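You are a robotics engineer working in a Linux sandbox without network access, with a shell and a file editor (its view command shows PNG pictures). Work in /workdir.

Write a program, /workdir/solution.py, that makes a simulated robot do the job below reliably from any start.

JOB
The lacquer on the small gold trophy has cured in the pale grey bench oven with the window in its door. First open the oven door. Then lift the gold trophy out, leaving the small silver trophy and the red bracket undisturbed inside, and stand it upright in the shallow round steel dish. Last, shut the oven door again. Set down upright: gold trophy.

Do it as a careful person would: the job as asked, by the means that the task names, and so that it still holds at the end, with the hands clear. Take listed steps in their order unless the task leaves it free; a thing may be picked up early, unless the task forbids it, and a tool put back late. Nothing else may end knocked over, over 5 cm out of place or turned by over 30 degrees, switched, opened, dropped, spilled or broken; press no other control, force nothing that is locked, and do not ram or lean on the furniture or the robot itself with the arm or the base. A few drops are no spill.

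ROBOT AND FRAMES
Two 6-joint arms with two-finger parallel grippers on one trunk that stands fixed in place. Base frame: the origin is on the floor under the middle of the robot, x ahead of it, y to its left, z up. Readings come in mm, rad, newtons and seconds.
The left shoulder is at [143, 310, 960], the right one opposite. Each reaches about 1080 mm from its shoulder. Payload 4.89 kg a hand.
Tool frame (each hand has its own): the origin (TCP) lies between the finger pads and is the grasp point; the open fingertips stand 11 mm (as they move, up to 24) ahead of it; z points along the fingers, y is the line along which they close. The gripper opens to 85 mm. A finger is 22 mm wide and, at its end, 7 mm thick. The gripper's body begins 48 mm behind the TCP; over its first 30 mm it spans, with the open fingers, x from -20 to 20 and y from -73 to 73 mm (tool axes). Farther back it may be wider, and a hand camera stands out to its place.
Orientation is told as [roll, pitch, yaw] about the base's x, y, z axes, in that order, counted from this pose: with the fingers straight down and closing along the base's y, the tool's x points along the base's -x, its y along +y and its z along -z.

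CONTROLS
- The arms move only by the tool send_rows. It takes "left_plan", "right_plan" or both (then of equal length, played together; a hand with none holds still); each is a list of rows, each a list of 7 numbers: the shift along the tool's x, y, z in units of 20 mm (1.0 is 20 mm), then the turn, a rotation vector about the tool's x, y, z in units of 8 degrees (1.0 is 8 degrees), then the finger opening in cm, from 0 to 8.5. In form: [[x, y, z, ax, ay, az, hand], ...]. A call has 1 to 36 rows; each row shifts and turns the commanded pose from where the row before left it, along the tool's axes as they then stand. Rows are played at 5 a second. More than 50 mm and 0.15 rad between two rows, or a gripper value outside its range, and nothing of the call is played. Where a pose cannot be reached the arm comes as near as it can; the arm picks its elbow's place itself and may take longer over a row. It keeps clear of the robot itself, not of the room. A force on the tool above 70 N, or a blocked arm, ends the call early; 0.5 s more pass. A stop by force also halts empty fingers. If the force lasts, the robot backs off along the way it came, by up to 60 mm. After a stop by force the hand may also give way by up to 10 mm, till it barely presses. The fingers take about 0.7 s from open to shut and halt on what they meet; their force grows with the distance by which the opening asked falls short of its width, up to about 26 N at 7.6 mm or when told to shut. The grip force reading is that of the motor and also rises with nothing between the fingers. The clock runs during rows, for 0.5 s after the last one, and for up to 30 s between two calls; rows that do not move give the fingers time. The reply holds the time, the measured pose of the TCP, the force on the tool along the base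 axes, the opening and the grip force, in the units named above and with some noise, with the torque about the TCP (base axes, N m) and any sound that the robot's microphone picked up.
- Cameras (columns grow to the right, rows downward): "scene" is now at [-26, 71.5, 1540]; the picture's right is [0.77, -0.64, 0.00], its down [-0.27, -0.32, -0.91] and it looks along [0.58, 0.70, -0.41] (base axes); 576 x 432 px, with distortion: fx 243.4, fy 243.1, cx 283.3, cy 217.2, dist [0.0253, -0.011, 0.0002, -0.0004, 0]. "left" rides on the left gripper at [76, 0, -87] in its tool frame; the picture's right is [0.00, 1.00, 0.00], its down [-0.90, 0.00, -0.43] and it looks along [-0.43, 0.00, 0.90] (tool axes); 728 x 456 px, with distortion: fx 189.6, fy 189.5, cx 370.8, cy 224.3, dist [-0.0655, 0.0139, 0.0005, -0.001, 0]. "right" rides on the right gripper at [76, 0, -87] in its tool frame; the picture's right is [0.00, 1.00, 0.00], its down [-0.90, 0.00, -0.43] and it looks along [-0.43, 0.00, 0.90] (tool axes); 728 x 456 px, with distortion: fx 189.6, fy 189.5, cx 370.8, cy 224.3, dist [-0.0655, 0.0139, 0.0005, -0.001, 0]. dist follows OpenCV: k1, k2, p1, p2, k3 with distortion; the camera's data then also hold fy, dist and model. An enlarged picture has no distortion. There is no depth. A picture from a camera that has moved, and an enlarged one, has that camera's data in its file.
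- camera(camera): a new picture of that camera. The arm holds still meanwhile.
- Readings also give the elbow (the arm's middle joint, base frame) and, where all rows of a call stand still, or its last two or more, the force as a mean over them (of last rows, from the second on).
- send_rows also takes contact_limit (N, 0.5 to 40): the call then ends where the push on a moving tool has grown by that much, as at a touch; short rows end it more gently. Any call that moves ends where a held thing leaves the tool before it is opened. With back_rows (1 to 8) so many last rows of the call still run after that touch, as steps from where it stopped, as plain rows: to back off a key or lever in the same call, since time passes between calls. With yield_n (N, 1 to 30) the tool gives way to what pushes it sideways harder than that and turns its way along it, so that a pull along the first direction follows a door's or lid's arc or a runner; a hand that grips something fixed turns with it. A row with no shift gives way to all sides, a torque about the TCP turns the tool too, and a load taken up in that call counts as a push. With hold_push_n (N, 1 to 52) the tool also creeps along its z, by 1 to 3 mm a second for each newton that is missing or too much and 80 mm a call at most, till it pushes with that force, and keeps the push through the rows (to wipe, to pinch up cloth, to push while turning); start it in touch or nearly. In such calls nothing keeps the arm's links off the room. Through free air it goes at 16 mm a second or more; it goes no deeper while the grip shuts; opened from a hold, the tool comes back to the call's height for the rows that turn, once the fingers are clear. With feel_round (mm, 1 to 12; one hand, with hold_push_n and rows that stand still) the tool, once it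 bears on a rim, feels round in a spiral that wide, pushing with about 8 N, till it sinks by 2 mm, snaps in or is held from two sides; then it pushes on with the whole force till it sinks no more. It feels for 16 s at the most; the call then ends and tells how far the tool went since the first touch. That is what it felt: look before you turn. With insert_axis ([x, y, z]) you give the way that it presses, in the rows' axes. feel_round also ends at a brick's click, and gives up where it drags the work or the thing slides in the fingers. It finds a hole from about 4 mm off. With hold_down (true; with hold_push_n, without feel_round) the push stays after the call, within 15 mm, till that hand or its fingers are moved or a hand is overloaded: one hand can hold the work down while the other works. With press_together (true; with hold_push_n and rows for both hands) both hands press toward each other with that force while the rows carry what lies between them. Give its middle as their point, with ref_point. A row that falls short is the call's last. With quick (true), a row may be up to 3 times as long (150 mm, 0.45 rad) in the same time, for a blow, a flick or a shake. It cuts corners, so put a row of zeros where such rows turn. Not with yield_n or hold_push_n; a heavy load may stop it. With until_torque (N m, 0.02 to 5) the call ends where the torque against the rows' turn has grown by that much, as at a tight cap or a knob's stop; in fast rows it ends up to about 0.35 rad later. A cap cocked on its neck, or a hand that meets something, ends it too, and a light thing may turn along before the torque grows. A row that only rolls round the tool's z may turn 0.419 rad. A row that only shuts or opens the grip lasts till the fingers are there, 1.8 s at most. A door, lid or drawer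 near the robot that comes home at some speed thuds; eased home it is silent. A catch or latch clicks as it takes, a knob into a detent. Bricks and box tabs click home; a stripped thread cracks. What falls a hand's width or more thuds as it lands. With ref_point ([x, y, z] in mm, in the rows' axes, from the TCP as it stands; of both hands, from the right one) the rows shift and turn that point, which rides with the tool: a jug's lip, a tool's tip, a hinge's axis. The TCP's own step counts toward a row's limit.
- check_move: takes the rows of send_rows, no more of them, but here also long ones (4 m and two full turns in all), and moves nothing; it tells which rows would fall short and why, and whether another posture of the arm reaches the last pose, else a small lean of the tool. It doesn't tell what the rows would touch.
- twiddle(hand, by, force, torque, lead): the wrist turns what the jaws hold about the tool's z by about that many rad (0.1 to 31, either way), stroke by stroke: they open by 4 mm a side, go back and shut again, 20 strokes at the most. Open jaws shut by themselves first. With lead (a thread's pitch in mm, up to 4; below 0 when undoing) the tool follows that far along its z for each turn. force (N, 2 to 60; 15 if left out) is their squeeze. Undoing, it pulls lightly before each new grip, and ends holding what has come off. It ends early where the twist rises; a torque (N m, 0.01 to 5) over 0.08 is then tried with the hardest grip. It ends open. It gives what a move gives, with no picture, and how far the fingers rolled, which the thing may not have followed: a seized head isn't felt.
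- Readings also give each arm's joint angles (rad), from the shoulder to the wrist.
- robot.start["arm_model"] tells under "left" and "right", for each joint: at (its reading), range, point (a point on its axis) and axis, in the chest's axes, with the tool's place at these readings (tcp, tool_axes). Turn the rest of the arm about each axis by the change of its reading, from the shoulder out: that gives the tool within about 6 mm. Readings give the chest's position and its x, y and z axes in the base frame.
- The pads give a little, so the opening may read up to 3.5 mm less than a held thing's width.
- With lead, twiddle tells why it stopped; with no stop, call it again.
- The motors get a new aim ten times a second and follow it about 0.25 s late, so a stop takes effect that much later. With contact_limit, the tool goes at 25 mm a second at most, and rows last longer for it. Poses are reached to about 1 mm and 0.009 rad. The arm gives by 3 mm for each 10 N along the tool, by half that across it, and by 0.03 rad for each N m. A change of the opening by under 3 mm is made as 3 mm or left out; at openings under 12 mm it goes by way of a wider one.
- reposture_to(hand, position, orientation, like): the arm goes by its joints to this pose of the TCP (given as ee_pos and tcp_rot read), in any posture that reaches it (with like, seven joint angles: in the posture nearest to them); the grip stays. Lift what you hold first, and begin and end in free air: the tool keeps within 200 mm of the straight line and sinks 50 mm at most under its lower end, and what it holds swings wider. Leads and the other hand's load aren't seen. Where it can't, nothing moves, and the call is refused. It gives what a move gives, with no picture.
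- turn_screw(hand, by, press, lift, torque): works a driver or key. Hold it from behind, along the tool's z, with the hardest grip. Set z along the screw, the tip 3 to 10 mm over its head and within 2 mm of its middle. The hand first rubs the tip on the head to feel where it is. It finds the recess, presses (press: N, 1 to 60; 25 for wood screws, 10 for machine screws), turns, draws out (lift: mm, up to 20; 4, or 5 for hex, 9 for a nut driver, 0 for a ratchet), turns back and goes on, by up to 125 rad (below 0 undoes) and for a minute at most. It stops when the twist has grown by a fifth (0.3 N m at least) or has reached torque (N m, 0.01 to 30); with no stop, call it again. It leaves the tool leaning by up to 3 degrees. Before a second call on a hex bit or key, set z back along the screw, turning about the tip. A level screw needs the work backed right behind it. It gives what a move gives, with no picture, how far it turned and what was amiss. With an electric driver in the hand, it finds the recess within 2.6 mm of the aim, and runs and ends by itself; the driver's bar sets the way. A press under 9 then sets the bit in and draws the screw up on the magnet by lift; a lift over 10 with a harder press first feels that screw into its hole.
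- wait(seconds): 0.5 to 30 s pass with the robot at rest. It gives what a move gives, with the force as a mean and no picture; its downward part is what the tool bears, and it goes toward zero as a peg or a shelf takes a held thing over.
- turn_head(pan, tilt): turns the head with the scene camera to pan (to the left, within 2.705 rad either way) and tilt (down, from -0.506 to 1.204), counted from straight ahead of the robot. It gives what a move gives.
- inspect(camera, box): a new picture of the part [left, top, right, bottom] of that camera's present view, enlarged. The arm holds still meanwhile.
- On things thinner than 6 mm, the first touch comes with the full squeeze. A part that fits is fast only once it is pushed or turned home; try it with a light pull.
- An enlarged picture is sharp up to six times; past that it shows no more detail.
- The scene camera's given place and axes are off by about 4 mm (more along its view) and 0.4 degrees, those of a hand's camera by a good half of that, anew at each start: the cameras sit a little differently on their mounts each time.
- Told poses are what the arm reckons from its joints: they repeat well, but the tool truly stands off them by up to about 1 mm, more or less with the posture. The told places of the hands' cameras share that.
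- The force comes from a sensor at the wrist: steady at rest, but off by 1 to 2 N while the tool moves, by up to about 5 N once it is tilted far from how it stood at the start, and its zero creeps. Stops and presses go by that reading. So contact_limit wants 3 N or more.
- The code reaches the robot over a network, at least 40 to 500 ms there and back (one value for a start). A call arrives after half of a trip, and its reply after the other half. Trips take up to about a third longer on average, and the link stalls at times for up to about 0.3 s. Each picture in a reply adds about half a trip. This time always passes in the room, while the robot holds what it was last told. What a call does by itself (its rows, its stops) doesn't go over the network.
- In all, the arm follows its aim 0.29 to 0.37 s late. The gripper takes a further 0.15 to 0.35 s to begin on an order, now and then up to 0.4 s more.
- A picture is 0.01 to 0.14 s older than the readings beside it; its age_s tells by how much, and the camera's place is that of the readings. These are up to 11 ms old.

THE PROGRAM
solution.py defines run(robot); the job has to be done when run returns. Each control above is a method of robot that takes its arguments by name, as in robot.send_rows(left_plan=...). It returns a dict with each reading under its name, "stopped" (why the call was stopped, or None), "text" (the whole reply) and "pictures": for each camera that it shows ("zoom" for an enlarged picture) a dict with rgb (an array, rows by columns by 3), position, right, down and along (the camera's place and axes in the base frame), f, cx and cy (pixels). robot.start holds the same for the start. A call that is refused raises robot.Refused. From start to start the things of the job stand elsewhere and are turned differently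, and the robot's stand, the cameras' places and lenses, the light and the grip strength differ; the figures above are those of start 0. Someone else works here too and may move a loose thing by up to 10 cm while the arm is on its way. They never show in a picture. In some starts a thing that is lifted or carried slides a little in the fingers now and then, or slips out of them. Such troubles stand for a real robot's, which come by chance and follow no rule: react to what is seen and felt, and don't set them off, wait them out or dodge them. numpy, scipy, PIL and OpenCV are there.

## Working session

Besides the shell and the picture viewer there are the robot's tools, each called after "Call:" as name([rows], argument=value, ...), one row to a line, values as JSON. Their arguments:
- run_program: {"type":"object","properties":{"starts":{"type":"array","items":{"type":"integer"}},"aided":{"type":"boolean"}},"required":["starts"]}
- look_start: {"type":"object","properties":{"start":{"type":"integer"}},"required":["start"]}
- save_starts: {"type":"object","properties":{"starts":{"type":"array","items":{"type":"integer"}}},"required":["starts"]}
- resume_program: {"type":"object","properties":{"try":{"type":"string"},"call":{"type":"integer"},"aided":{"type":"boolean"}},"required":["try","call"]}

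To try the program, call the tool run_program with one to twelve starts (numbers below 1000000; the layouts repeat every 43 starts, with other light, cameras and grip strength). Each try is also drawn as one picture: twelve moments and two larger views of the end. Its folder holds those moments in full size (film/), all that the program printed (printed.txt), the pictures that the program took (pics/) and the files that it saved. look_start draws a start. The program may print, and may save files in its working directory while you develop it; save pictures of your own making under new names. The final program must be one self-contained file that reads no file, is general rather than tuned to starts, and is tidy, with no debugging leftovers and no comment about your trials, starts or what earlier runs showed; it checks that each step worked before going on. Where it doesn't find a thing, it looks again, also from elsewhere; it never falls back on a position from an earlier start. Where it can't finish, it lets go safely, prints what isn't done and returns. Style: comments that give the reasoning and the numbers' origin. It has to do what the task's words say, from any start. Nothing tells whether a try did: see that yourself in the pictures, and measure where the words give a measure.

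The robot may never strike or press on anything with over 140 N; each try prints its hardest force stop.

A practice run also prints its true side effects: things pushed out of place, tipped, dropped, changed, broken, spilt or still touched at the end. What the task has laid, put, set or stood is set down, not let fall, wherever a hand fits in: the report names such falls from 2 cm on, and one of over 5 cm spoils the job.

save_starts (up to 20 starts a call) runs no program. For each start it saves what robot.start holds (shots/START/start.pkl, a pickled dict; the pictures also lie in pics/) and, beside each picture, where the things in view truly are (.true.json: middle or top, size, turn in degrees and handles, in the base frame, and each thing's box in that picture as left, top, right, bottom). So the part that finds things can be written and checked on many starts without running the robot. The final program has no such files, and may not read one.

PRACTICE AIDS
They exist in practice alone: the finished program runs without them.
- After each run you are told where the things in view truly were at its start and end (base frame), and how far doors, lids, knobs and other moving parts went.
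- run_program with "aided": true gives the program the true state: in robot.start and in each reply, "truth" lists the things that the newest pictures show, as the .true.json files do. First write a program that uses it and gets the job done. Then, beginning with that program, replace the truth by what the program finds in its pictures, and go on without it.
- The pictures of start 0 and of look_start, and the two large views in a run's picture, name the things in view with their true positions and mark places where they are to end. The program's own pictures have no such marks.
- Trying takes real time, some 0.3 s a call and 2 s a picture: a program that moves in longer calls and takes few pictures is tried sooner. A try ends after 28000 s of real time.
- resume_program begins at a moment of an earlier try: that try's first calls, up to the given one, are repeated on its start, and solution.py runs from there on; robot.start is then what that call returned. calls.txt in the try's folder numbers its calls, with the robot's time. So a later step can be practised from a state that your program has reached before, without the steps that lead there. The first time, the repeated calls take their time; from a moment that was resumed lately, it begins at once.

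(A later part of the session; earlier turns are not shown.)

```bash
cd /workdir; ls runs/050_start1042; cat runs/050_start1042/printed.txt | head -50; cat dev/logged.py
```

```text
calls.txt
film
film.png
log.txt
meta.pkl
pics
printed.txt
solution.py
Looking again: the right arm was stopped again and again.
NOT DONE: standing the gold trophy in the dish, because the gold trophy is neither in the oven nor on the bench.
NOT DONE: shutting the door, because the door did not shut.


# ---- development only: logging
import time as _time, json as _json, pickle as _pickle, traceback as _tb
np.set_printoptions(precision=1,suppress=True,linewidth=170)
_LOG=open('log.txt','w')
def log(*a): print(*a,file=_LOG,flush=True)
def _nm(p): return p.hand[0].upper()+' B'[p.back]+'uo'[p.over]
def _gs(g): return '%s y%3.0f p%3.0f r%4.0f h%3.0f s%2.0f w%2.0f'%(_nm(g.posture),*np.degrees(g[1:4]),*g[4:7])
def _ts(t): return 'None' if t is None else '%s%s'%(t.foot,'' if t.stands else ' ax[%.2f %.2f %.2f]'%tuple(t.axis))
_N=[0]; _TRUTH={}; _META=[]; _JOB=[]; _PICS=[0]
_call=Body.call
def _truth(r):
    tr=[t for t in r.get('truth',[]) if t['name']=='trophy']
    for t in r.get('truth',[]):
        if t['name']!='trophy': _TRUTH[t['name']]=t
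    if len(tr)==2: _TRUTH['gold'],_TRUTH['silver']=tr
    elif len(tr)==1 and 'silver' in _TRUTH:
        _TRUTH['silver' if np.linalg.norm(np.subtract(tr[0]['centre'],_TRUTH['silver']['centre']))<20 else 'gold']=tr[0]
def _tt(name):
    return _JOB[0].room.to_oven(_TRUTH[name]['centre']) if name in _TRUTH and 'centre' in _TRUTH[name] else ''
def call(self,control,**a):
    try: r=_call(self,control,**a)
    except Trouble as e:
        _N[0]+=1; log('  #%d REFUSED'%_N[0],e); raise
    _N[0]+=1; _truth(r)
    ex=[l for l in r['text'].split('\n') if not l.startswith(('left_','right_','chest','head','clock','stopped','stops so')) and 'joints allow' not in l]
    h='left' if 'left_plan' in a or a.get('hand')=='left' else 'right'
    if control in('send_rows','reposture_to'):
        log('  #%d %.0fs %s %s n%d %s'%(_N[0],r['clock'],h[0],control[:4],len(a.get(h+'_plan',[])),'cl%d'%a['contact_limit'] if 'contact_limit' in a else ''),_JOB[0].room.to_oven(r[h+'_ee_pos']),'F',r[h+'_force'],'w',r[h+'_gripper_width'],('STOP '+r['stopped'][:150]) if r['stopped'] else '',' | '.join(ex)[:220])
    if control=='wait': log('  #%d wait'%_N[0],r['left_force'],r['right_force'])
    if control=='inspect':
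        j=_JOB[0]; p=r['pictures']['zoom']
        _META.append(dict(n=_N[0],camera=a['camera'],tag=list(_STACK),door=j.room.door,joints={h:x.joints() for h,x in j.arms.items()},width={h:x.width() for h,x in j.arms.items()},tool={h:x.measured() for h,x in j.arms.items()},
            truth=dict(_TRUTH),origin=j.room.origin,yaw=j.room.yaw,mounts=copy.deepcopy(j.mounts),
            room={k:(tuple(v) if isinstance(v,tuple) else v) for k,v in vars(j.room).items()},hold={h:x.hold and (tuple(x.hold[0]),*x.hold[1:]) for h,x in j.arms.items()}))
        _pickle.dump(_META,open('meta.pkl','wb')); log('  #%d look'%_N[0],a['camera'],a['box'])
    return r
Body.call=call
_STACK=[]
def _trace(name,after=None):
    f=getattr(Job,name)
    def g(self,*a,**k):
        log('>'*(len(_STACK)+1),name); _STACK.append(name); t=_time.process_time()
        try: r=f(self,*a,**k)
        except Trouble as e:
            log('<'*len(_STACK),name,'TROUBLE',e); raise
        finally: _STACK.pop()
        if after: log('<'*(len(_STACK)+1),name,'cpu %.0fs'%(_time.process_time()-t),*after(self,r,*a))
        return r
    setattr(Job,name,g)
_init=Job.__init__
def _i(self,robot):
    _JOB.append(self); _truth(robot.start); _init(self,robot)
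Job.__init__=_i
_oven=lambda s,r,*a:(s.room.origin,'%.2f'%np.degrees(s.room.yaw))
_gold=lambda s,r,*a:(r,'gold',_ts(s.room.gold),'true mid',_tt('gold'))
_dish=lambda s,r,*a:(r,'dish',s.room.dish,[_tt(k) for k in _TRUTH if 'dish' in k])
_door=lambda s,r,*a:('door %.1f'%np.degrees(s.room.door),'clicks',s.body.clicks)
for _n,_a in dict(find_oven=_oven,study_oven=_oven,swing_door=_door,look_at_door=_door,
    survey=lambda s,r:(*_gold(s,r),'silver',_ts(s.room.silver),_tt('silver'),'bracket',s.room.bracket),
    search_bench=_gold,find_dish=_dish,follow_dish=_dish,check_gold=_gold,check_stood=_gold,release=_gold,
    check_hold=lambda s,r,arm,*a:(_gs(arm.hold),'held',_ts(s.held(arm)),'mid',s.held(arm).middle,'true',_tt('gold')),
    lower=lambda s,r,*a:(r,),check_others=None,push_dish=_dish,pick_up=None,carry=None,put_down=None,put_aside=None).items():
    if hasattr(Job,_n): _trace(_n,_a)
def _wrap(name,show):
    f=globals()[name]
    def g(*a,**k):
        t=_time.process_time(); r=f(*a,**k); log('   ',name,*show(r,*a,**k),'%.1fs'%(_time.process_time()-t)); return r
    globals()[name]=g
def _shp(p,gaps,start,goal,*a):
    e=gaps(np.array([start,goal])); return ('ends',e.min(1),e.argmin(1),None if p is None else 'n%d room %.1f'%(len(p),gaps(respace(p,3.)).min()))
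_wrap('find_path',_shp)
_wrap('fit_oven',lambda r,*a:('%.2f'%r,))
_wrap('fit_trophy',lambda r,*a,**k:(_ts(r[0]),'plain %.2f'%r[1]))
_wrap('fit_hold',lambda r,*a:(_gs(r[0]),'plain %.2f'%r[1]))
_wrap('spot_gold',lambda r,*a:(_ts(r[0]),'plain %.2f'%r[1]))
_wrap('spot_door',lambda r,*a:(r and np.degrees(r),))
_wrap('spot_dish',lambda r,*a:(r,))
_wrap('spot_oven',lambda r,*a:(r,))
_opts=grasp_options
def grasp_options(*a):
    for p in _opts(*a):
        log('OPTION',_gs(p[0])); yield p
_wrap('plan_fetch',lambda r,*a:('PLAN',r and _gs(r.grasp),r and _ts(r.place)))
_run=run
def run(robot):
    try: _run(robot)
    except Exception:
        log(_tb.format_exc()); raise
    finally: log('END cpu %.0f s, %d calls'%(_time.process_time(),_N[0]))
```

```bash
cd /workdir; grep -n "PLAN" runs/050_start1042/log.txt | head; awk '/PLAN/{f=1} f' runs/050_start1042/log.txt | cut -c1-230 | head -150
```

```text
94:    plan_fetch PLAN RBu y-42 p 11 r  -1 h108 s16 w70 [  60. -210.   96.] 99.6s
    plan_fetch PLAN RBu y-42 p 11 r  -1 h108 s16 w70 [  60. -210.   96.] 99.6s
  #47 154s r repo n0  [-279.1 -480.   805.5] F [-0.5, -0.3, -2.1] w 85.2  
  #48 156s r repo n0  [-351.8 -486.4 1032.7] F [-0.6, -0.4, -3.5] w 85.2  
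  #49 158s r repo n0  [-210.5 -567.4  888.7] F [-0.2, 0.1, -1.0] w 85.2  
  #50 160s r repo n0  [-216.1 -693.1  831.5] F [1.7, 0.4, -0.7] w 85.2  
  #51 162s r repo n0  [-316.4 -902.5  906.9] F [0.6, 0.1, -2.3] w 85.2  
  #52 164s r repo n0  [ -645.1 -1105.5   917.6] F [-3.6, -0.7, -5.4] w 85.2  
  #53 165s r repo n0  [-1013.3  -954.6   769.7] F [-1.7, -1.6, -5.0] w 85.2  
  #54 168s r repo n0  [-586.6 -762.2 1109.3] F [-1.1, -1.5, -5.6] w 85.2  
  #55 170s r repo n0  [-127.3 -548.9  798.7] F [0.0, 0.3, -0.6] w 85.2  
> pick_up
  #56 172s r send n3  [-127.4 -549.   798.3] F [0.6, 0.5, -0.4] w 69.9  
    find_path ends [110.1   1.9] [147  74] n113 room 1.9 2.7s
  #57 180s r send n23  [ -25.8 -269.5  249. ] F [-4.2, 0.4, -1.7] w 69.9  
>> check_others
  #58 look right [190, 119, 728, 456]
    fit_trophy [ 138.4 -259.8   96. ] plain 0.19 0.0s
>> check_gold
  #59 look right [311, 119, 675, 347]
    fit_trophy [ 237.4 -297.    96. ] plain 0.22 0.0s
    fit_trophy [ 230.3 -296.8   96. ] plain 0.34 0.2s
<< check_gold cpu 0s None gold [ 230.3 -296.8   96. ] true mid [ 230.5 -295.   148.8]
    find_path ends [34.5  1.9] [148  74] n92 room 1.9 2.1s
  #60 185s r send n9  [ 103.2 -234.6  202.7] F [-3.1, 0.8, -1.5] w 69.9  
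>> check_gold
  #61 look right [149, 47, 714, 402]
    fit_trophy [ 228.7 -288.5   96. ] plain 0.01 0.0s
    fit_trophy [ 102.7 -252.4   96. ] plain 0.18 0.0s
    fit_trophy [ 224.1 -103.   112.3] ax[-0.25 -0.97 0.05] plain 0.07 0.0s
    fit_trophy [ 127.1 -168.1  118.1] ax[-0.19 -0.77 0.62] plain 0.19 0.0s
    spot_gold [ 102.7 -252.4   96. ] plain 0.00 1.1s
    fit_trophy [ 230.3 -296.8   96. ] plain 0.34 0.2s
<< check_gold cpu 1s None gold [ 230.3 -296.8   96. ] true mid [ 230.5 -295.   148.8]
    find_path ends [13.9  1.9] [148  74] n91 room 1.9 2.3s
  #62 193s r send n15  [ 169.7 -253.7  203.5] F [-3.1, 0.6, -1.1] w 69.9  
>> check_gold
  #63 look right [0, 0, 728, 456]
    fit_trophy [ 230.3 -296.8   96. ] plain 0.00 0.0s
    fit_trophy [ 101.4 -249.8   96. ] plain 0.14 0.0s
    fit_trophy [ 118.3 -283.7  112.3] ax[-0.21 0.98 0.05] plain 0.18 0.0s
    fit_trophy [ 135.6 -260.2  107.9] ax[-0.39 0.14 0.91] plain 0.24 0.0s
    spot_gold [ 101.4 -249.8   96. ] plain 0.00 1.1s
    fit_trophy [ 230.3 -296.8   96. ] plain 0.34 0.2s
<< check_gold cpu 1s None gold [ 230.3 -296.8   96. ] true mid [ 230.5 -295.   148.8]
    find_path ends [12.1  1.9] [73 74] n79 room 1.9 2.0s
  #64 204s r send n33  [ 201.3 -244.4  215.4] F [-3.1, -0.1, -1.5] w 69.9  
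  #65 206s r send n5 cl9 [ 205.9 -255.2  217.9] F [-4.1, 0.3, -2.0] w 69.9  
  #66 210s r send n18  [ 210.6 -260.4  211.2] F [-3.9, 0.1, -1.2] w 69.9  
  #67 212s r send n5 cl9 [ 215.1 -261.7  215.4] F [-3.8, -0.5, -1.6] w 69.9  
  #68 213s r send n2  [ 211.8 -264.6  220.6] F [-3.1, -0.1, -2.3] w 69.9  
  #69 217s r send n15 cl9 [ 217.4 -286.7  207.7] F [-4.5, 0.1, 0.1] w 70.5  
  #70 219s r send n3  [ 217.5 -286.3  207.5] F [-3.0, 0.6, -1.2] w 46.5  
  #71 221s r send n4 cl9 [ 213.8 -283.5  210.4] F [-3.7, 0.0, -4.1] w 46.5  
> put_down
>> carry
    find_path ends [4.1 9.1] [69 72] n157 room 3.4 0.2s
  #72 223s r send n5 cl9 [ 213.1 -267.2  216.9] F [-3.3, 0.4, -4.9] w 46.5  
  #73 228s r send n22  [ 187.  -183.6  205.2] F [-1.5, -0.2, -1.8] w 46.5  
    find_path ends [7.3 9. ] [98 72] n250 room 3.6 3.9s
  #74 238s r send n27  [ 196.1 -199.   204.1] F [-3.3, 0.1, -3.9] w 46.5  
  #75 247s r send n36 cl9 [ 124.1 -193.2  211.4] F [-0.6, 1.5, 1.4] w 46.5  
  #76 248s r send n17 cl9 [ 123.  -188.7  210.5] F [-3.9, -0.2, -1.3] w 46.5 STOP stopped in row 6 (right hand): the force on the tool changed by as much as was asked; the commanded pose now lies on the row's line, as far along as
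  #77 250s r send n3  [ 123.1 -188.7  210.5] F [-3.6, -0.4, -1.3] w 46.5  
    find_path ends [2.9 9. ] [47 72] n53 room 2.9 0.2s
  #78 251s r send n9 cl9 [ 117.8 -189.2  210.2] F [-4.4, 0.2, -1.1] w 46.5 STOP stopped in row 4 (right hand): the force on the tool changed by as much as was asked; the commanded pose now lies on the row's line, as far along as t
  #79 253s r send n3  [ 117.9 -189.2  210.2] F [-4.3, 0.3, -1.7] w 46.5  
    find_path ends [2.6 9. ] [47 72] n43 room 2.6 0.1s
  #80 254s r send n9 cl9 [ 115.5 -185.5  209.1] F [-4.0, -0.3, -1.5] w 46.5 STOP stopped in row 5 (right hand): the force on the tool changed by as much as was asked; the commanded pose now lies on the row's line, as far along as 
  #81 256s r send n3  [ 115.6 -185.5  209.1] F [-4.0, -0.5, -1.9] w 46.5  
<< carry TROUBLE the right arm was stopped again and again
< put_down TROUBLE the right arm was stopped again and again
> put_aside
>> put_down
>>> carry
    find_path ends [ 3.  22.5] [ 47 154] n48 room 3.0 0.2s
    find_path ends [ 3.  22.5] [ 47 154] n103 room 3.0 0.3s
  #82 258s r send n6 cl9 [ 110.8 -184.1  208. ] F [-4.4, 0.1, -1.0] w 46.5 STOP stopped in row 4 (right hand): the force on the tool changed by as much as was asked; the commanded pose now lies on the row's line, as far along as t
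  #83 260s r send n3  [ 110.9 -184.   208. ] F [-3.9, 0.5, -1.7] w 46.5  
    find_path ends [ 3.6 22.5] [ 47 154] n53 room 3.6 0.2s
  #84 261s r send n4 cl9 [ 106.8 -182.6  206.5] F [-2.4, 0.4, -2.9] w 46.5 STOP stopped in row 4 (right hand): the force on the tool changed by as much as was asked; the commanded pose now lies on the row's line, as far along as t
  #85 263s r send n3  [ 107.1 -182.6  206.6] F [-3.0, 0.0, -4.1] w 46.5  
    find_path ends [ 3.4 22.5] [ 47 154] n46 room 3.4 0.2s
  #86 265s r send n3 cl9 [ 103.3 -182.9  203.6] F [-3.2, 0.5, -1.3] w 46.5 STOP stopped in row 3 (right hand): the force on the tool changed by as much as was asked; the commanded pose now lies on the row's line, as far along as t
  #87 266s r send n3  [ 103.4 -183.1  203.6] F [-2.7, 0.4, -1.7] w 46.5  
<<< carry TROUBLE the right arm was stopped again and again
<< put_down TROUBLE the right arm was stopped again and again
>> put_down
>>> carry
    find_path ends [ 6.6 17.8] [47 72] n47 room 6.6 0.2s
    find_path ends [ 6.6 17.8] [47 72] n67 room 6.6 2.2s
  #88 270s r send n2 cl9 [  95.  -182.5  201.8] F [-2.4, 4.1, 5.7] w 46.5  
  #89 278s r send n36  [ -32.4 -256.5  134.5] F [-3.1, 10.7, -6.7] w 43.2  
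  #90 280s r send n28  [ -43.6 -288.7  141.5] F [-5.3, 0.0, -2.0] w 0.3 STOP stopped in row 6 (right hand): the held thing left the tool; the commanded pose is now the measured one 
  #91 282s r send n3  [ -43.6 -288.8  141.5] F [-5.3, 0.0, -1.9] w 0.0  
<<< carry TROUBLE the gold trophy slipped out of the fingers
<< put_down TROUBLE the gold trophy slipped out of the fingers
> search_bench
    find_path ends [ 17.9 110.1] [  0 147] n29 room 17.9 1.0s
  #92 289s r send n28  [-128.5 -549.3  798.4] F [0.0, 0.1, -0.4] w 0.0  
  #93 292s r repo n0  [-587.3 -763.2 1109.5] F [-0.1, -2.5, -5.6] w 0.0  
  #94 294s r repo n0  [-1013.1  -954.8   769.4] F [-2.3, -2.0, -4.8] w 0.0  
  #95 296s r repo n0  [ -645.2 -1105.5   918.1] F [-4.2, -1.4, -5.0] w 0.0  
  #96 298s r repo n0  [-316.5 -901.9  906.6] F [-0.9, -0.1, -2.0] w 0.0  
  #97 300s r repo n0  [-216.  -692.7  830.8] F [1.6, -0.4, -0.4] w 0.0  
  #98 301s r repo n0  [-210.9 -567.1  888.4] F [-0.1, -0.2, -1.2] w 0.0  
  #99 303s r repo n0  [-352.3 -486.5 1033.1] F [-1.3, -0.7, -3.0] w 0.0  
  #100 305s r repo n0  [-279.3 -480.   805.3] F [-0.6, -0.3, -1.5] w 0.0  
  #101 307s r repo n0  [-304.3 -482.3  471.5] F [-1.1, -0.7, 0.2] w 0.0  
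  #102 look scene [110, 199, 269, 318]
    find_path ends [78.2 61.4] [131 142] n17 room 53.5 0.2s
  #103 311s r send n16  [ -65.9 -237.7  298.7] F [-2.1, -0.1, -0.3] w 0.0  
  #104 look right [170, 0, 533, 227]
    find_path ends [61.4 73.2] [142   3] n11 room 60.9 0.1s
  #105 314s r send n10  [ -68.9 -336.1  303.5] F [0.9, 0.6, 0.1] w 0.0  
  #106 look right [206, 0, 567, 225]
    fit_trophy [ -42.8 -352.6    0. ] plain 0.10 0.1s
    fit_trophy [  44.1 -272.7   16.3] ax[-0.64 -0.77 0.05] plain 0.12 0.1s
    fit_trophy [  48.5 -274.8    6.1] ax[-0.63 -0.77 0.11] plain 0.14 0.1s
    spot_gold [  44.1 -272.7   16.3] ax[-0.64 -0.77 0.05] plain 0.12 3.6s
    find_path ends [73.2 78.2] [  3 131] n15 room 54.0 0.1s
  #107 322s r send n14  [-304.3 -482.4  471.7] F [-0.6, 0.1, -0.4] w 0.0  
  #108 look scene [143, 210, 243, 285]
    find_path ends [78.2 46.7] [131 142] n18 room 46.7 0.1s
  #109 326s r send n17  [ -40.7 -269.3  216.1] F [-2.8, 0.7, -0.4] w 0.0  
  #110 look right [191, 0, 545, 221]
    find_path ends [46.7 36.5] [142  27] n14 room 36.5 0.2s
  #111 330s r send n13  [ -48.3 -359.7  216.7] F [1.7, -0.1, 1.1] w 0.0  
  #112 look right [195, 0, 549, 221]
    fit_trophy [ -43.1 -352.3    0. ] plain 0.08 0.2s
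    fit_trophy [  43.9 -273.4   16.3] ax[-0.63 -0.77 0.05] plain 0.13 0.2s
    fit_trophy [  45.9 -412.8   26.6] ax[-0.57 0.79 -0.23] plain 0.17 0.2s
    spot_gold [  43.9 -273.4   16.3] ax[-0.63 -0.77 0.05] plain 0.13 4.0s
< search_bench cpu 10s False gold [  43.9 -273.4   16.3] ax[-0.63 -0.77 0.05] true mid [  -7.5 -339.1   52.8]
> survey
    find_path ends [36.5 78.2] [ 27 131] n17 room 36.5 0.2s
  #113 339s r send n16  [-303.8 -482.6  471.4] F [-0.5, 0.5, -1.3] w 0.0  
    find_path ends [78.2 36.4] [131 144] n19 room 32.9 0.5s
  #114 343s l send n18  [-134.2 -237.   245.8] F [-0.4, 2.7, 0.9] w 30.0  
  #115 look left [0, 0, 728, 456]
  #116 look left [198, 0, 549, 219]
    find_path ends [36.4 35.2] [144  98] n18 room 33.5 0.6s
  #117 352s l send n32  [-211.   -41.9  296.1] F [-0.1, 2.3, 1.1] w 30.0  
  #118 look left [116, 0, 556, 275]
  #119 look left [247, 46, 525, 220]
    find_path ends [35.2 78.2] [ 98 131] n13 room 35.2 0.1s
  #120 355s l send n12  [-304.6   61.6  470.3] F [-0.4, 2.6, 0.8] w 30.0  
    find_path ends [78.2 83.1] [131   3] n15 room 53.8 0.1s
  #121 359s r send n14  [ -90.4 -365.   273. ] F [0.6, 0.3, -0.1] w 0.0  
  #122 look right [36, 0, 728, 433]
  #123 look right [186, 0, 540, 221]
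```

```bash
cd /workdir; cat dev/src/4_sight.py
```

```text
# ---------------------------------------------------------------------------
# Pictures.  A thing is found by laying its known shape over the pictures and
# asking where its edges and colours fit.  Only differences between the
# logarithms of colours are used, so light and colour cast matter little.
# ---------------------------------------------------------------------------

class Camera:
    """A camera as it is told: its place, its axes (right, down, along) and its lens."""

    def __init__(self, picture):
        self.position = np.array(picture["position"], float)
        self.axes = np.c_[picture["right"], picture["down"], picture["along"]]
        self.focal = np.array([picture["f"], picture.get("fy", picture["f"])])
        self.centre = np.array([picture["cx"], picture["cy"]])
        self.size = np.array(picture["rgb"].shape[1::-1])
        self.bend = picture.get("dist", (0, 0))[:2]

    def pixels(self, points):
        local = (points - self.position) @ self.axes
        flat = np.clip(local[:, :2] / np.maximum(local[:, 2:], 1), -2.2, 2.2)
        square = np.minimum((flat ** 2).sum(1, keepdims=True), 4)
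        return self.centre + self.focal * flat * (1 + self.bend[0] * square + self.bend[1] * square ** 2)

    def shows(self, points):
        return (np.abs(self.pixels(points) / self.size - 0.5) < 0.5).all()

    def box_round(self, points):
        """The part of the picture that shows these points, as [left, top, right, bottom]."""
        pixels = self.pixels(points)
        low, high = np.clip([pixels.min(0), pixels.max(0)], 0, self.size)
        span = self.size * np.clip(((high - low) / self.size).max(), 1 / 6, 1)  # sharp up to six times
        corner = np.clip((low + high - span) / 2, 0, self.size - span)
        return [int(value) for value in (*corner, *(corner + span))]


class View:
    """An enlarged picture, asked about points of the oven's frame.

    mount: how far the camera truly sits off its told place (shift, then turn, in
    its own axes).  It and the room are shared, and get better as pictures come in.
    """
    CELL = 6  # pixels to a cell of the map of what is hidden

    def __init__(self, name, picture, mount, room):
        self.name, self.told, self.mount, self.room = name, Camera(picture), mount, room
        self.door = room.door
        self.rgb = cv2.GaussianBlur(picture["rgb"].astype(np.float32), (0, 0), 0.8)
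        cells = np.dstack(np.meshgrid(*(np.arange(self.CELL / 2, n + self.CELL, self.CELL) for n in self.told.size)))
        self.rays = unit(np.dstack([(cells - self.told.centre) / self.told.focal, np.ones(cells.shape[:2])]))
        self.free = np.full(cells.shape[:2], np.inf)  # how far one can see along each ray

    @property
    def eye(self):
        return self.room.to_oven(self.told.position + self.told.axes @ self.mount[:3])

    @property
    def axes(self):
        return turn_z(-self.room.yaw) @ self.told.axes @ Rotation.from_rotvec(self.mount[3:]).as_matrix()

    def behind(self, screens):
        """The same view with these balls in the way."""
        view = copy.copy(self)
        view.free = self.free.copy()
        for centre, radius in zip((screens[:, :3] - self.eye) @ self.axes, screens[:, 3]):
            if np.linalg.norm(centre) > radius + 18:  # the nearer ones are the camera's own housing
                along = self.rays @ centre
                hit = (along > 0) & (centre @ centre - along ** 2 < radius ** 2)
                view.free[hit] = np.minimum(view.free[hit], along[hit])
        return view

    def mind_oven(self):
        """Let the oven and its door hide what is well behind them, though not their own edges."""
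        for frame, boxes in ((np.eye(3), CASE_BOXES), (turn_z(-self.door), DOOR_BOXES)):
            eye, rays = self.eye @ frame, self.rays @ self.axes.T @ frame + 1e-9
            for box in boxes:
                near, far = np.sort((np.array(box)[:, None, None] - eye) / rays, axis=0)
                enter, leave = near.max(-1), far.min(-1)
                self.free = np.where((0 < enter) & (enter < leave), np.minimum(self.free, enter + 35), self.free)

    def sample(self, points):
        """The colours at these points, and whether the points can be seen."""
        x, y, z = np.float32(self.axes.T) @ np.float32(points - self.eye).reshape(-1, 3).T
        (fx, fy), (cx, cy), (width, height) = np.float32([self.told.focal, self.told.centre, self.told.size])
        u = np.clip(cx + fx * x / np.maximum(z, 1e-3), 0, width - 1)
        v = np.clip(cy + fy * y / np.maximum(z, 1e-3), 0, height - 1)
        seen = (u > 1) & (u < width - 2) & (v > 1) & (v < height - 2)
        seen &= x * x + y * y + z * z < self.free[v.astype(int) // self.CELL, u.astype(int) // self.CELL] ** 2
        maps = (np.resize(part, (len(part) // 1024 + 1, 1024)) for part in (u, v))  # remap wants short rows
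        colours = cv2.remap(self.rgb, *maps, cv2.INTER_LINEAR).reshape(-1, 3)[:len(u)]
        return colours.reshape(points.shape), seen.reshape(points.shape[:-1])

    def tones(self, points):
        """As sample, in logarithms; the 15 keeps the grain of dark parts from counting."""
        colours, seen = self.sample(points)
        return np.log(colours + 15), seen


def lightness(tones):
    return tones @ np.float32([0.33, 0.34, 0.33])


def yellowness(tones):
    return tones @ np.float32([0.5, 0.5, -1])


def redness(tones):
    return tones @ np.float32([1, -1, 0])


def difference(a, b):
    """How unlike two tones are; a very strong edge counts little more than a plain one."""
    distance = np.sqrt((a - b) ** 2 @ np.float32([0.33, 0.34, 0.33]))
    return distance / (0.75 + 1.5 * distance)


def search(merit, axes, tries=4):
    """The best few places on a grid, well apart, each bettered within its cell."""
    values = grid(*axes)
    merits = np.concatenate([merit(part) for part in np.array_split(values, len(values) // 1000 + 1)])
    steps = np.array([np.ptp(axis[:2]) for axis in axes])
    found = []
    for _ in range(tries):
        best = values[merits.argmax()]
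        found.append(evolve(merit, best - steps, best + steps, 100, 3))
        merits[(np.abs(values - best) <= 2.5 * steps).all(1)] = -np.inf
    return [values for values, _ in sorted(found, key=lambda pair: -pair[1])]


def placed(points, places):
    """A shape's points for each of many places [x, y, z, turn about z]."""
    x, y, z, angle = places.T[..., None]
    c, s = np.cos(angle), np.sin(angle)
    return np.stack([x + c * points[:, 0] - s * points[:, 1], y + s * points[:, 0] + c * points[:, 1],
                     z + points[:, 2]], -1)


# -- the oven and the cameras' mounts ----------------------------------------

def rectangle(left, right, bottom, top, x, deeper, inset):
    corners = np.array([(x, left, bottom), (x, left, top), (x, right, top), (x, right, bottom)])
    sides = zip(corners, np.roll(corners, -1, 0))
    return [(a + inset * unit(b - a), b - inset * unit(b - a), deeper) for a, b in sides]


# Straight edges between pale and dark, measured in pictures to about 0.5 mm: from,
# to (the dark is on the right), and how much deeper in x the edge lies when seen
# from its dark side, which shows the window's reveal, for one.
PANEL_EDGES = rectangle(-386, -483.2, 266, 302.8, 27.3, -2, 4) + [((27.5, -385, 17.7), (27.5, -500, 17.7), 0)]
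DOOR_EDGES = rectangle(-55, -303.2, 72.5, 275.9, 0, 22.8, 18) + [((-1.4, -10, 19.5), (-1.4, -350, 19.5), 0)]
MOUTH_EDGES = [((28, -30.8, 110), (28, -30.8, 290), 2), ((25.7, -40, 301), (25.7, -320, 301), 0),
               ((28.4, -329.3, 290), (28.4, -329.3, 110), 2.3), ((49.7, -60, 91.3), (49.7, -300, 91.3), 0)]
# The same for one wide open finger and the palm, in the tool's frame; the other side is its mirror.
FINGER_EDGES = [((12, 43.4, 5), (12, 43.4, -23), 0), ((-10, 42.3, -15), (-10, 42.3, 5), 0),
                ((-7, 42.4, 10.5), (9, 42.4, 10.5), 0), ((12, 43.4, -27.1), (12, 46.9, -27.1), 0),
                ((12, 6, -49.5), (12, 13, -49.5), 0), ((12, 52, -4), (12, 52, -21), 0)]
FINGER_EDGES += [(np.multiply(b, (1, -1, 1)), np.multiply(a, (1, -1, 1)), 0) for a, b, _ in FINGER_EDGES]
BUTTONS = np.array([(15.0, -410, 60), (15, -460, 60)])  # green, red

# How far off the cameras are said to be, split over the axes.
MOUNT_ERRORS = {"scene": (2.3, 2.3, 5, 0.004, 0.004, 0.004),
                "left": (1.4, 1.4, 3.3, 0.0025, 0.0025, 0.0025), "right": (1.4, 1.4, 3.3, 0.0025, 0.0025, 0.0025)}


def edge_points(edges, eye, spacing=12):
    """Points along straight edges, each with the direction across the line of sight toward the dark."""
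    points, normals = [], []
    for start, end, deeper in edges:
        along = np.subtract(end, start)
        line = np.linspace(start, end, int(np.linalg.norm(along) / spacing) + 2)
        line[:, 0] += deeper * (np.cross(along, (-1, 0, 0)) @ (eye - start) > 0)
        points.append(line)
        normals.append(unit(np.cross(along, eye - line)))
    return np.vstack(points), np.vstack(normals)


def spot_oven(view):
    """The rough place [x, y, z, yaw] of the shut oven in the frame of the view's room, or None."""
    points, normals = (part[::3] for part in edge_points(PANEL_EDGES + DOOR_EDGES, np.array([-800, -250, 600])))

    def merit(places, gap=14):
        (paint, seen), (dark, seen_too), (buttons, lit) = (
            view.tones(placed(part, places)) for part in (points - gap * normals, points + gap * normals, BUTTONS))
        seen &= seen_too
        white = (paint * seen[..., None]).sum(1, keepdims=True) / (seen.sum(1)[:, None, None] + 1e-6)
        steps = np.clip(lightness(paint - dark), -0.3, 0.7) - 0.5 * np.abs(paint - white).max(-1)
        signals = np.clip(redness(buttons - white) * (-1, 1), -0.2, 0.6)
        return (steps * seen).mean(1) + 0.4 * (signals * lit).mean(1)

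    # Anywhere at bench height within the arms' reach, turned more or less toward the robot.
    yaws = np.arange(-1.3, 1.4, 0.2)
    rough = search(merit, [np.arange(200, 1200, 20), np.arange(-1000, 1300, 20), [BENCH_TOP], yaws])
    scope = np.array([50, 50, 0, 0.2])
    place, worth = max((evolve(lambda places: merit(places, 6), near - scope, near + scope) for near in rough[:2]),
                       key=lambda pair: pair[1])
    return place if worth > 0.33 else None  # the oven in full view is worth 0.85, clutter up to 0.25


def edge_offsets(view, points, normals, reach):
    """How far along its normal each edge from pale to dark is found, and how sure that is (0 to 1)."""
    steps = np.linspace(-reach, reach, 33)
    colours, seen = view.sample(points[:, None] + steps[:, None] * normals[:, None])
    grey = colours.mean(-1)
    drops = (grey[:, :-4] - grey[:, 4:]) / (grey.mean(1, keepdims=True) + 10) * (1 - 0.5 * (steps[2:-2] / reach) ** 2)
    best = 1 + drops[:, 1:-1].argmax(1)
    a, b, c = (drops[np.arange(len(points)), best + k] for k in (-1, 0, 1))
    between = np.clip(0.5 * (a - c) / np.minimum(a - 2 * b + c, -1e-9), -1, 1)  # the top of a parabola
    clear = seen.all(1) & (b >= np.maximum(np.maximum(a, c), 0.08))
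    return steps[best + 2] + between * (steps[1] - steps[0]), clear * np.minimum(b / 0.3, 1), seen.all(1)


def fit_oven(room, mounts, views, finger_views, reaches):
    """Better the oven's place and the cameras' mounts together, from the edges in all these views.

    finger_views: views of a hand's own open fingers, each with the tool's position
    and axes.  Returns the share of the oven's edges in view that fit in the end.
    """
    spread = np.r_[1000, 1000, 0.7, 1, np.concatenate([MOUNT_ERRORS[name] for name in mounts])]
    for reach in reaches:
        sights = []  # view, points, normals, whether they move with the oven
        for view, position, axes in finger_views:
            position, axes = room.to_oven(position), turn_z(-room.yaw) @ axes
            points, normals = edge_points(FINGER_EDGES, (view.eye - position) @ axes, 4)
            sights.append((view, position + points @ axes.T, normals @ axes.T, False))
        sights += [(view, *edge_points(PANEL_EDGES + (MOUTH_EDGES if view.door else DOOR_EDGES), view.eye), True)
                   for view in views]
        rows, offsets, weights, counted = [], [], [], []
        for view, points, normals, on_oven in sights:
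            offset, sure, seen = edge_offsets(view, points, normals, reach if on_oven else reach / 2)
            by_oven = np.c_[normals, np.cross(points, normals)[:, 2]] * on_oven
            by_mount = -np.c_[normals @ view.axes, np.cross(points - view.eye, normals) @ view.axes]
            rows.append(np.hstack([by_oven] + [by_mount * (name == view.name) for name in mounts]))
            offsets.append(offset)
            weights.append(sure / (2.0 if on_oven else 0.6) ** 2)  # the oven's edges share the arm's own error
            counted.append(seen & on_oven)
        rows, offsets, weights, counted = map(np.concatenate, (rows, offsets, weights, counted))
        now = np.r_[0, 0, room.origin[2] - BENCH_TOP, 0, np.concatenate(list(mounts.values()))]
        change = np.zeros(len(now))
        for _ in range(5):  # least squares, with less and less trust in what does not fit
            trust = weights / (1 + ((offsets - rows @ change) / (reach / 4)) ** 2)
            change = np.linalg.solve(rows.T @ (trust[:, None] * rows) + np.diag(spread ** -2.0),
                                     rows.T @ (trust * offsets) - now / spread ** 2)
        room.origin, room.yaw = room.to_base(change[:3]), room.yaw + change[3]
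        for mount, part in zip(mounts.values(), change[4:].reshape(-1, 6)):
            mount += part
    fits = (np.abs(offsets - rows @ change) < 1.5) & (weights > 0)
    return (fits & counted).sum() / max(counted.sum(), 1)


# -- the loose things ----------------------------------------------------------

def rim_outline(centres, axes, radius, angles, eye):
    """Points of circles, at angles from their far side, with outward directions across the line of sight."""
    away = (centres - eye)[:, None]
    sideways = unit(np.cross(axes[:, None], away))
    far = np.cross(sideways, axes[:, None])
    c, s = np.cos(angles)[..., None], np.sin(angles)[..., None]
    outward = c * far + s * sideways
    normals = unit(np.cross(c * sideways - s * far, away + radius * outward))
    return centres[:, None] + radius * outward, normals * np.sign(dot(normals, outward))[..., None]


def trophy_profile():
    """Radius, height and the outward normal's two parts, along a trophy's foot, stem, knob and cup."""
    corners = np.array([(13.4, 18), (4.8, 26), (3.7, 42), (8.3, 48), (3.4, 56), (14.8, 67), (21.3, 85), (23.2, 104)])
    return np.array([(*(a + (b - a) * (k + 0.5) / count), *(unit(b - a)[::-1] * (1, -1)))
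                     for a, b, count in zip(corners, corners[1:], (2, 3, 1, 1, 2, 3, 3)) for k in range(count)]).T


PROFILE = trophy_profile()
CUP = 75.0  # about where the trophy's outline has its middle
SHELF_AREA = ((55, 335), (-310, -45))
# How plainly a trophy shows: the gold one 0.3 to 0.6, the silver one about 0.2, an empty place under 0.1.
PLAIN, FAINT = 0.2, 0.1


def trophy_outline(feet, axes, eye):
    """The outline of trophies as seen from eye: points, outward directions, and which points count."""
    radius, height, outward, upward = PROFILE
    toward = eye - feet
    rise = dot(toward, axes)[:, None]
    across = toward - rise * axes
    distance = np.linalg.norm(across, axis=1, keepdims=True)
    near, sideways = (across / distance)[:, None], np.cross(axes, across / distance)[:, None]
    # The line of sight grazes a cone where its normal is square to it.
    cosine = (outward * radius - upward * (rise - height)) / (outward * distance)
    grazed = np.abs(cosine) < 0.85
    cosine = np.clip(cosine, -1, 1)[..., None]
    points, normals = [], []
    for side in (1, -1):
        radial = cosine * near + side * np.sqrt(1 - cosine ** 2) * sideways
        points.append(feet[:, None] + height[:, None] * axes[:, None] + radius[:, None] * radial)
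        normals.append(outward[:, None] * radial + upward[:, None] * axes[:, None])
    # Of the cup's rim the far side is the outline, or from below the near side.
    # From above, the foot's near side stands out against the block.
    counted = [grazed, grazed]
    for level, size, turn, shows in ((TROPHY_HEIGHT, RIM_RADIUS, np.pi * (rise < TROPHY_HEIGHT), True),
                                     (height[0] - 2, 13.4, np.pi, rise > 0.3 * distance)):
        circle = rim_outline(feet + level * axes, axes, size, turn + np.linspace(-0.9, 0.9, 4), eye)
        points, normals = points + [circle[0]], normals + [circle[1]]
        counted.append(np.broadcast_to(shows, circle[0].shape[:2]))
    return np.hstack(points), np.hstack(normals), np.hstack(counted)


def edge_fit(view, points, normals, gap):
    """For each point: how much more the picture changes across the outline than beside it.

    Also the tones just inside and outside, and whether the point is in view.
    """
    (inside, seen), (outside, seen_too), (beyond, _) = (view.tones(points + k * gap * normals) for k in (-1, 1, 3))
    return difference(inside, outside) - 0.7 * difference(outside, beyond), inside, outside, seen & seen_too


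def outline_fit(view, points, normals, counted, gap, golden=True):
    """How well outlines of a trophy fit a view, and what share of each can be seen."""
    worth, inside, outside, seen = edge_fit(view, points, normals, gap)
    worth += 0.6 * golden * np.clip(yellowness(inside - outside), -0.3, 0.5)
    return np.mean([worth * seen * counted, seen * counted], axis=2)


def trophy_fit(views, feet, axes, gap, golden=True):
    """How well trophies fit, summed over the views, and how many whole views of them that makes."""
    axes = np.broadcast_to(axes, feet.shape)
    return sum(outline_fit(view, *trophy_outline(feet, axes, view.eye), gap, golden) for view in views)


def fit_trophy(views, trophy, shift, turn, golden=True):
    """Move a trophy by up to shift along each axis and turn about each, till it fits best.

    Returns it with how plainly it shows, which is little where it is mostly hidden.
    """
    def moved(changes):
        axes = Rotation.from_rotvec(changes[..., 3:]).apply(trophy.axis) if np.any(turn) else trophy.axis
        return trophy.foot + changes[..., :3] + CUP * (trophy.axis - axes), axes

    def merit(changes, gap):  # what the pictures leave open stays as it was
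        return trophy_fit(views, *moved(changes), gap, golden)[0] - 0.004 * ((changes / (scope + 1e-6)) ** 2).sum(1)

    scope = np.r_[np.broadcast_to(shift, 3), np.broadcast_to(turn, 3)]
    rough, _ = evolve(lambda changes: merit(changes, 3.5), -scope, scope, 500, 9)
    near = np.minimum(scope, [4, 4, 4, 0.08, 0.08, 0.08])
    best, _ = evolve(lambda changes: merit(changes, 1.3), rough - near, rough + near, 200, 8)
    fit, shown = trophy_fit(views, *moved(best[None]), 1.3, golden)
    return Trophy(*moved(best)), fit[0] / max(shown[0], 0.7)


def is_gone(views, trophy, golden=True):
    """Whether the place of a trophy is mostly in view, and the trophy is not there."""
    _, (shown,) = trophy_fit(views, trophy.foot[None], trophy.axis[None], 1.3)
    return shown > 0.55 and fit_trophy(views, trophy, (8, 8, 0), 0, golden)[1] < (PLAIN if golden else FAINT)


def fit_hold(views, room, grasp, pose, swing, widening):
    """How the trophy, taken with this grasp, now sits in a hand at pose, and how plainly that shows.

    The first view is that hand's.  The trophy can swing by up to swing about the line that joins the
    pads, and slide along its axis.  The fingers tell of that: on its cone they widen by about 1 mm
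    for each 8 that it sinks, give or take 1.5 for the pads' creep.
    """
    position, axes = room.to_oven(pose[:3]), turn_z(-room.yaw) @ tool_axes(grasp.posture, pose)
    to_rim = max(98 - grasp.height, 0)
    likely = np.array([0, 0, np.clip(8 * (widening - 1), 0, to_rim), 0, 0])

    def slid(changes):  # of pitch, roll, height and short, and sideways for the errors of arm and camera
        return Grasp(grasp.posture, grasp.yaw, *(np.array(grasp[2:6]) + changes[..., :4]).T, grasp.opening)

    def fit(changes):
        feet, ups = in_hand(slid(changes))
        feet[:, 1] += changes[:, 4]
        feet, ups = position + feet @ axes.T, ups @ axes.T
        # Of a trophy held high up the hand's camera sees little but the rim, so the rest of that counts too.
        rim = rim_outline(feet + TROPHY_HEIGHT * ups, ups, RIM_RADIUS, np.linspace(0.9, 5.4, 12), views[0].eye)
        return trophy_fit(views, feet, ups, 1.2) + 0.3 * outline_fit(views[0], *rim, True, 1.2)

    def merit(changes):  # a great surprise has to gain about 0.1, twice what fits differ by chance
        return fit(changes)[0] - 0.03 * np.log1p((((changes - likely) / (0.11, 0.09, 9, 7, 3.3)) ** 2).sum(1))

    scope, count = np.array([0.15, 0.05, 11, 18, 1.5]), int(swing / 0.18)
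    slides = np.arange(4 + 8 * min(widening + 1.5, 0), to_rim + 17, 18)
    middles = grid(0.18 * np.arange(-count, count + 1), [0], slides, [0], [0])
    best, _ = max((evolve(merit, near - scope, near + scope, 500, 9) for near in middles), key=lambda pair: pair[1])
    worth, shown = fit(best[None])
    return slid(best), worth[0] / max(shown[0], 0.7)


def hidden_by(trophy, views):
    """The same views, knowing what a trophy hides, if there is one."""
    if trophy is None:
        return views
    screens = np.array([(*(trophy.foot + height * trophy.axis), radius)
                        for height, radius in ((92, 27), (75, 23), (50, 13), (33, 10), (12, 24))])
    return [view.behind(screens) for view in views]


def golden_look(views, feet, axes):
    """How much the colours speak for the gold trophy: a cup yellower than what is round it, and a white block."""
    heights, offsets = np.array([(72, 11), (84, 15), (96, 17), (84, 42), (9, 7), (9, 36)]).T[..., None]
    worth = 0
    for view in views:
        sideways = unit(np.cross(axes, view.eye - feet))[:, None]
        for side in (1, -1):
            tones, seen = view.tones(feet[:, None] + heights * axes[:, None] + side * offsets * sideways)
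            yellow, white = yellowness(tones), lightness(tones) - yellowness(tones)
            cup = np.clip(yellow[:, :3] - np.maximum(yellow[:, 3:4], 0.45), 0, 0.4) * seen[:, :3]  # wood has 0.5
            block = np.clip(white[:, 4] - white[:, 5], 0, 0.6) * seen[:, 4]
            worth = worth + (cup.mean(1) + 0.25 * block) / 2
    return worth


def spot_trophy(views, room, area, levels, tilts, golden=True):
    """The best fit of a trophy whose cup is within an area, as from fit_trophy.

    It rests at one of these levels with one of these tilts, and is not sought where the room has something else.
    """
    def laid(places):
        axes = leaning(places[:, 3], places[:, 4])
        return resting(places[:, :3], axes, CUP), axes

    def merit(places):
        feet, axes = laid(places)
        taken = room.distance(room.to_base(feet + 85 * axes)[:, None])[:, 0] < 12
        fit, _ = trophy_fit(views, feet, axes, 0.6 * step, golden)
        return fit + golden * golden_look(views, feet, axes) - 9 * taken

    step, headings = (8, np.arange(0, 2 * np.pi, 0.25)) if any(tilts) else (5, [0])
    rough = search(merit, [np.arange(*area[0], step), np.arange(*area[1], step), levels, headings, tilts], tries=8)
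    trophy = Trophy(*(part[0] for part in laid(rough[0][None])))
    return fit_trophy(views, trophy, *(trophy.play * [[6], [0.15]]), golden)


def box_edges(low, high, count):
    """Points on the twelve edges of a box, each with the edge's direction and the way out of the box."""
    middle, half = np.add(low, high) / 2, np.subtract(high, low) / 2
    found = []
    for along in np.eye(3):
        for out in grid(*[[0] if k else [-1, 1] for k in along]):
            found += [(middle + half * (out + share * along), along, out) for share in np.linspace(-0.7, 0.7, count)]
    return np.array(found).transpose(1, 0, 2)


def box_outline(edges, places, eye):
    """Such edges for many places: their points, outward directions across the line of sight, and which are outline."""
    points, along, out = placed(edges[0], places), *(placed(part, places * [0, 0, 0, 1]) for part in edges[1:])
    toward = unit(eye - points)
    normals = unit(np.cross(along, toward))
    side = dot(normals, out)
    return points, normals * np.sign(side)[..., None], np.abs(side) > 1  # one face shows, the other does not


# The bracket is an angle plate, 80 by 40 mm and 45 mm tall.
BRACKET_EDGES = np.hstack([box_edges((-40, -20, 0), (40, 20, 5), 2), box_edges((-40, -20, 5), (-35, 20, 45), 2)])
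BRACKET_BODY = np.r_[grid([-20, 0, 30], [-10, 10], [4]), grid([-37], [-10, 10], [18, 36])]


def pink(view, points):
    """How much these points have the bracket's colour (0 to 1), and whether they can be seen."""
    tones, seen = view.tones(points)
    return np.clip(4 * (redness(tones) - 0.4 * yellowness(tones) - 0.1), 0, 1), seen  # gold and wood are yellower


def bracket_is_gone(view, bracket):
    colour, seen = pink(view, placed(BRACKET_BODY, np.insert(bracket, 2, SHELF)[None]))
    return seen.mean() > 0.55 and colour[seen].mean() < 0.3


def spot_bracket(views):
    """The bracket's [x, y, turn] on the shelf, or None."""
    def filled(places):
        return np.mean([np.multiply(*pink(view, placed(BRACKET_BODY, places))).mean(1) for view in views], axis=0)

    def outlined(places, gap):
        worth = 0.5 * filled(places)
        for view in views:
            points, normals, counted = box_outline(BRACKET_EDGES, places, view.eye)
            (inside, seen), (outside, seen_too) = (pink(view, points + k * gap * normals) for k in (-1, 1))
            worth = worth + 2 * ((inside - outside) * (seen & seen_too & counted)).mean(1) / len(views)
        return worth

    anywhere = [np.arange(*SHELF_AREA[0], 12), np.arange(*SHELF_AREA[1], 12), [SHELF], np.arange(0, 6.3, 0.4)]
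    place = search(filled, anywhere)[0]
    near = [np.arange(-42, 43, 7) + place[0], np.arange(-42, 43, 7) + place[1], [SHELF], np.arange(0, 6.3, 0.25)]
    place, scope = search(lambda places: outlined(places, 4), near)[0], np.array([6, 6, 0, 0.15])
    place, worth = evolve(lambda places: outlined(places, 1.5), place - scope, place + scope, 150, 5)
    return place[[0, 1, 3]] if worth > 0.3 else None  # it is worth 0.6 to 1


def spot_gold(views, room, area, level):
    """As spot_trophy for the gold one, standing, lying or leaning; its plainness is 0 where the colours are wrong."""
    def spot(*where):
        gold, plainness = spot_trophy(views, room, *where)
        feet, axes = gold.foot[None], gold.axis[None]
        golden = golden_look(views, feet, axes)[0] / max(trophy_fit(views, feet, axes, 1.3)[1][0], 0.7)
        return gold, plainness * (golden > 0.2)  # the gold trophy has 0.5, the silver one up to 0.1

    plain = max((spot(area, [level], [tilt]) for tilt in (0, LYING_TILT)), key=lambda pair: pair[1])
    cup = plain[0].foot + CUP * plain[0].axis
    leant = spot(cup[:2, None] + (-32, 33), [level, level + 12], np.arange(0.35, 2.0, 0.2))
    # With more play a shape always fits a little better, so leaning has to make a real difference.
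    return leant if leant[1] > plain[1] + 0.05 and np.linalg.norm(leant[0].foot - plain[0].foot) > 10 else plain


def spot_shelf(views, room):
    """The gold trophy, the silver one and the bracket on the shelf; None for any that does not show."""
    clear = replace(room, gold=None, silver=None, bracket=None)
    gold, plainness = spot_gold(views, clear, SHELF_AREA, SHELF)
    if plainness > FAINT:
        clear.gold = gold
    rest = hidden_by(clear.gold, views)
    silver, plainness = spot_trophy(rest, clear, SHELF_AREA, [SHELF], [0], golden=False)
    if plainness < FAINT:
        return clear.gold, None, None
    if clear.gold:
        clear.gold, _ = fit_trophy(hidden_by(silver, views), gold, *(gold.play * [[5], [0.1]]))
    return clear.gold, silver, spot_bracket(hidden_by(silver, rest))


DOOR_PARTS = [((0, -55, 19), (23, -2, 330)), ((0, -358, 19), (23, -303, 330)), ((0, -303, 19), (23, -55, 72.5)),
              ((0, -303, 276), (23, -55, 330)), ((-39, -334, 135), (-31, -326, 230))]  # stiles, rails, handle


def spot_door(view):
    """The door's angle to about 0.02, by the outline of its frame and its handle; None if it is mostly hidden."""
    edges = np.hstack([box_edges(*box, 5) for box in DOOR_PARTS])
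    angles = np.arange(0, DOOR_STOP, 0.003)
    points, normals, counted = box_outline(edges, np.c_[np.zeros((len(angles), 3)), -angles], view.eye)
    fit, _, _, seen = edge_fit(view, points, normals, 2.5)
    worth = (fit * (seen & counted)).sum(1) / counted.sum(1)
    return angles[worth.argmax()] if worth.max() > 0.11 else None  # in full view it is worth 0.15, clutter 0.08


def spot_dish(views, area):
    """The middle of the dish's floor within an area, or None.  Its rim parts grey steel from yellow wood."""
    def fit(places, gap):
        centres, total, shown = np.c_[places, np.full(len(places), DISH_HEIGHT - 1)], 0, 0
        for view in views:
            rim = rim_outline(centres, UP[None], DISH_RADIUS, np.arange(0, 6.2, 0.26), view.eye)
            worth, inside, outside, seen = edge_fit(view, *rim, gap)
            total = total + ((worth + np.clip(yellowness(outside - inside), -0.2, 0.3)) * seen).mean(1)
            shown = shown + seen.mean(1)
        return total / np.maximum(shown, 0.8)

    rough = search(lambda places: fit(places, 6), [np.arange(*area[0], 8), np.arange(*area[1], 8)])
    found = [evolve(lambda places: fit(places, 2.5), near - 7, near + 7, 60, 4) for near in rough]
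    place, worth = max(found, key=lambda pair: pair[1])
    return np.r_[place, DISH_FLOOR] if worth > 0.33 else None  # it is worth 0.45 to 0.6, other things up to 0.27
```

```bash
cd /workdir; grep -n "survey\|find_dish\|study_oven" runs/050_start1042/log.txt | cut -c1-260 | head; ls runs/050_start1042/film runs/050_start1042/pics | head -80; cat dev/off.py; cat dev/nd.py; cat dev/s4.py
```

```text
13:> study_oven
21:< study_oven cpu 2s [752.6 209.9 899.7] -0.11
22:> find_dish
27:< find_dish cpu 0s None dish [-100.6 -482.1    4. ] [array([ -98.7, -482. ,   13.3])]
48:> survey
77:< survey cpu 7s True gold [ 230.3 -296.8   96. ] true mid [ 230.5 -295.   148.8] silver [ 132.4 -260.1   96. ] [ 133.5 -259.1  148.8] bracket [ 153.7 -152.     0.6]
78:> find_dish
81:< find_dish cpu 0s None dish [-101.4 -482.3    4. ] [array([ -99.4, -482.1,   13.8])]
227:> survey
280:< survey cpu 17s False gold [  43.9 -273.4   16.3] ax[-0.63 -0.77 0.05] true mid [  -7.8 -338.3   53. ] silver [ 141.8 -296.1   96. ] [ 142.2 -294.5  149. ] bracket [ 153.7 -151.8    0.6]
runs/050_start1042/film:
00_0s.png
01_28s.png
02_67s.png
03_88s.png
04_122s.png
05_163s.png
06_217s.png
07_265s.png
08_339s.png
09_429s.png
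10_522s.png
11_624s.png

runs/050_start1042/pics:
000_left.json
000_left.png
000_right.json
000_right.png
000_scene.json
000_scene.png
006_zoom.json
006_zoom.png
007_zoom.json
007_zoom.png
008_zoom.json
008_zoom.png
009_zoom.json
009_zoom.png
012_zoom.json
012_zoom.png
015_zoom.json
015_zoom.png
019_scene.json
019_scene.png
020_zoom.json
020_zoom.png
024_zoom.json
024_zoom.png
035_scene.json
035_scene.png
036_zoom.json
036_zoom.png
039_zoom.json
039_zoom.png
040_zoom.json
040_zoom.png
043_zoom.json
043_zoom.png
044_zoom.json
044_zoom.png
048_zoom.json
048_zoom.png
049_zoom.json
049_zoom.png
052_zoom.json
052_zoom.png
053_zoom.json
053_zoom.png
055_zoom.json
055_zoom.png
058_scene.json
058_scene.png
059_zoom.json
059_zoom.png
074_zoom.json
074_zoom.png
075_zoom.json
075_zoom.png
078_zoom.json
078_zoom.png
080_zoom.json
080_zoom.png
126_zoom.json
126_zoom.png
128_zoom.json
128_zoom.png
131_zoom.json
131_zoom.png
133_zoom.json
import sys,json,time,os; sys.path.insert(0,'/workdir/dev')
os.environ['OMP_NUM_THREADS']=os.environ['OPENBLAS_NUM_THREADS']='1'
from sol import *
np.set_printoptions(precision=2,suppress=True,linewidth=170)
LL=json.load(open('/workdir/dev/layouts.json'))
def room_of(k,door=109):
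    L=LL[str(k)]; b=L['bracket']
    return Room(np.array(L['piv']),np.radians(L['ang']),np.radians(door),Trophy(np.r_[L['gold'][:2],SHELF]),Trophy(np.r_[L['silver'][:2],SHELF]),None if b is None else np.r_[b[:2],np.radians(b[2])],np.r_[L['dish'][:2],DISH_FLOOR])
def nm(p): return p.hand[0].upper()+' B'[p.back]+'uo'[p.over]
def gs(g): return '%s y%3.0f p%3.0f r%4.0f h%3.0f s%2.0f w%2.0f'%(nm(g.posture),*np.degrees(g[1:4]),*g[4:])
# pictures of runs made with the full job (031 on)
import os; os.environ['OMP_NUM_THREADS']=os.environ['OPENBLAS_NUM_THREADS']='1'
from vz import *
def shots(d):
    M=pickle.load(open(d+'/meta.pkl','rb')); F=sorted(glob.glob(d+'/pics/*_zoom.png'),key=lambda f:int(os.path.basename(f).split('_')[0]))
    assert len(M)==len(F),(d,len(M),len(F))
    for m,f in zip(M,F): m['file']=f; m['stack']=m['tag']; m['tag']=m['stack'][-1] if m['stack'] else ''
    return M
def room_at(m):
    r=dict(m['room'])
    for k in('gold','silver'):
        if r[k] is not None: r[k]=Trophy(*r[k])
    return Room(**r)
def view(m,room=None,mounts=None,oven=True):
    m=dict(m); m['pic']=pic(m['file']); return view_of(m,mounts or m['mounts'],room or room_at(m),oven)
def runs(*pats): return [d for p in pats for d in sorted(glob.glob('/workdir/runs/'+p)) if os.path.exists(d+'/meta.pkl')]
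from nd import *
d='/workdir/runs/'+sys.argv[1]; M=[m for m in shots(d) if m['tag'] in sys.argv[2].split(',')][:int(sys.argv[3])]
ims=[]
for m in M:
    v=view(m); ims.append(show(v)); print(m['n'],m['camera'],m['truth'].get('gold'))
sheet(ims,int(sys.argv[4]) if len(sys.argv)>4 else 2,500)
```

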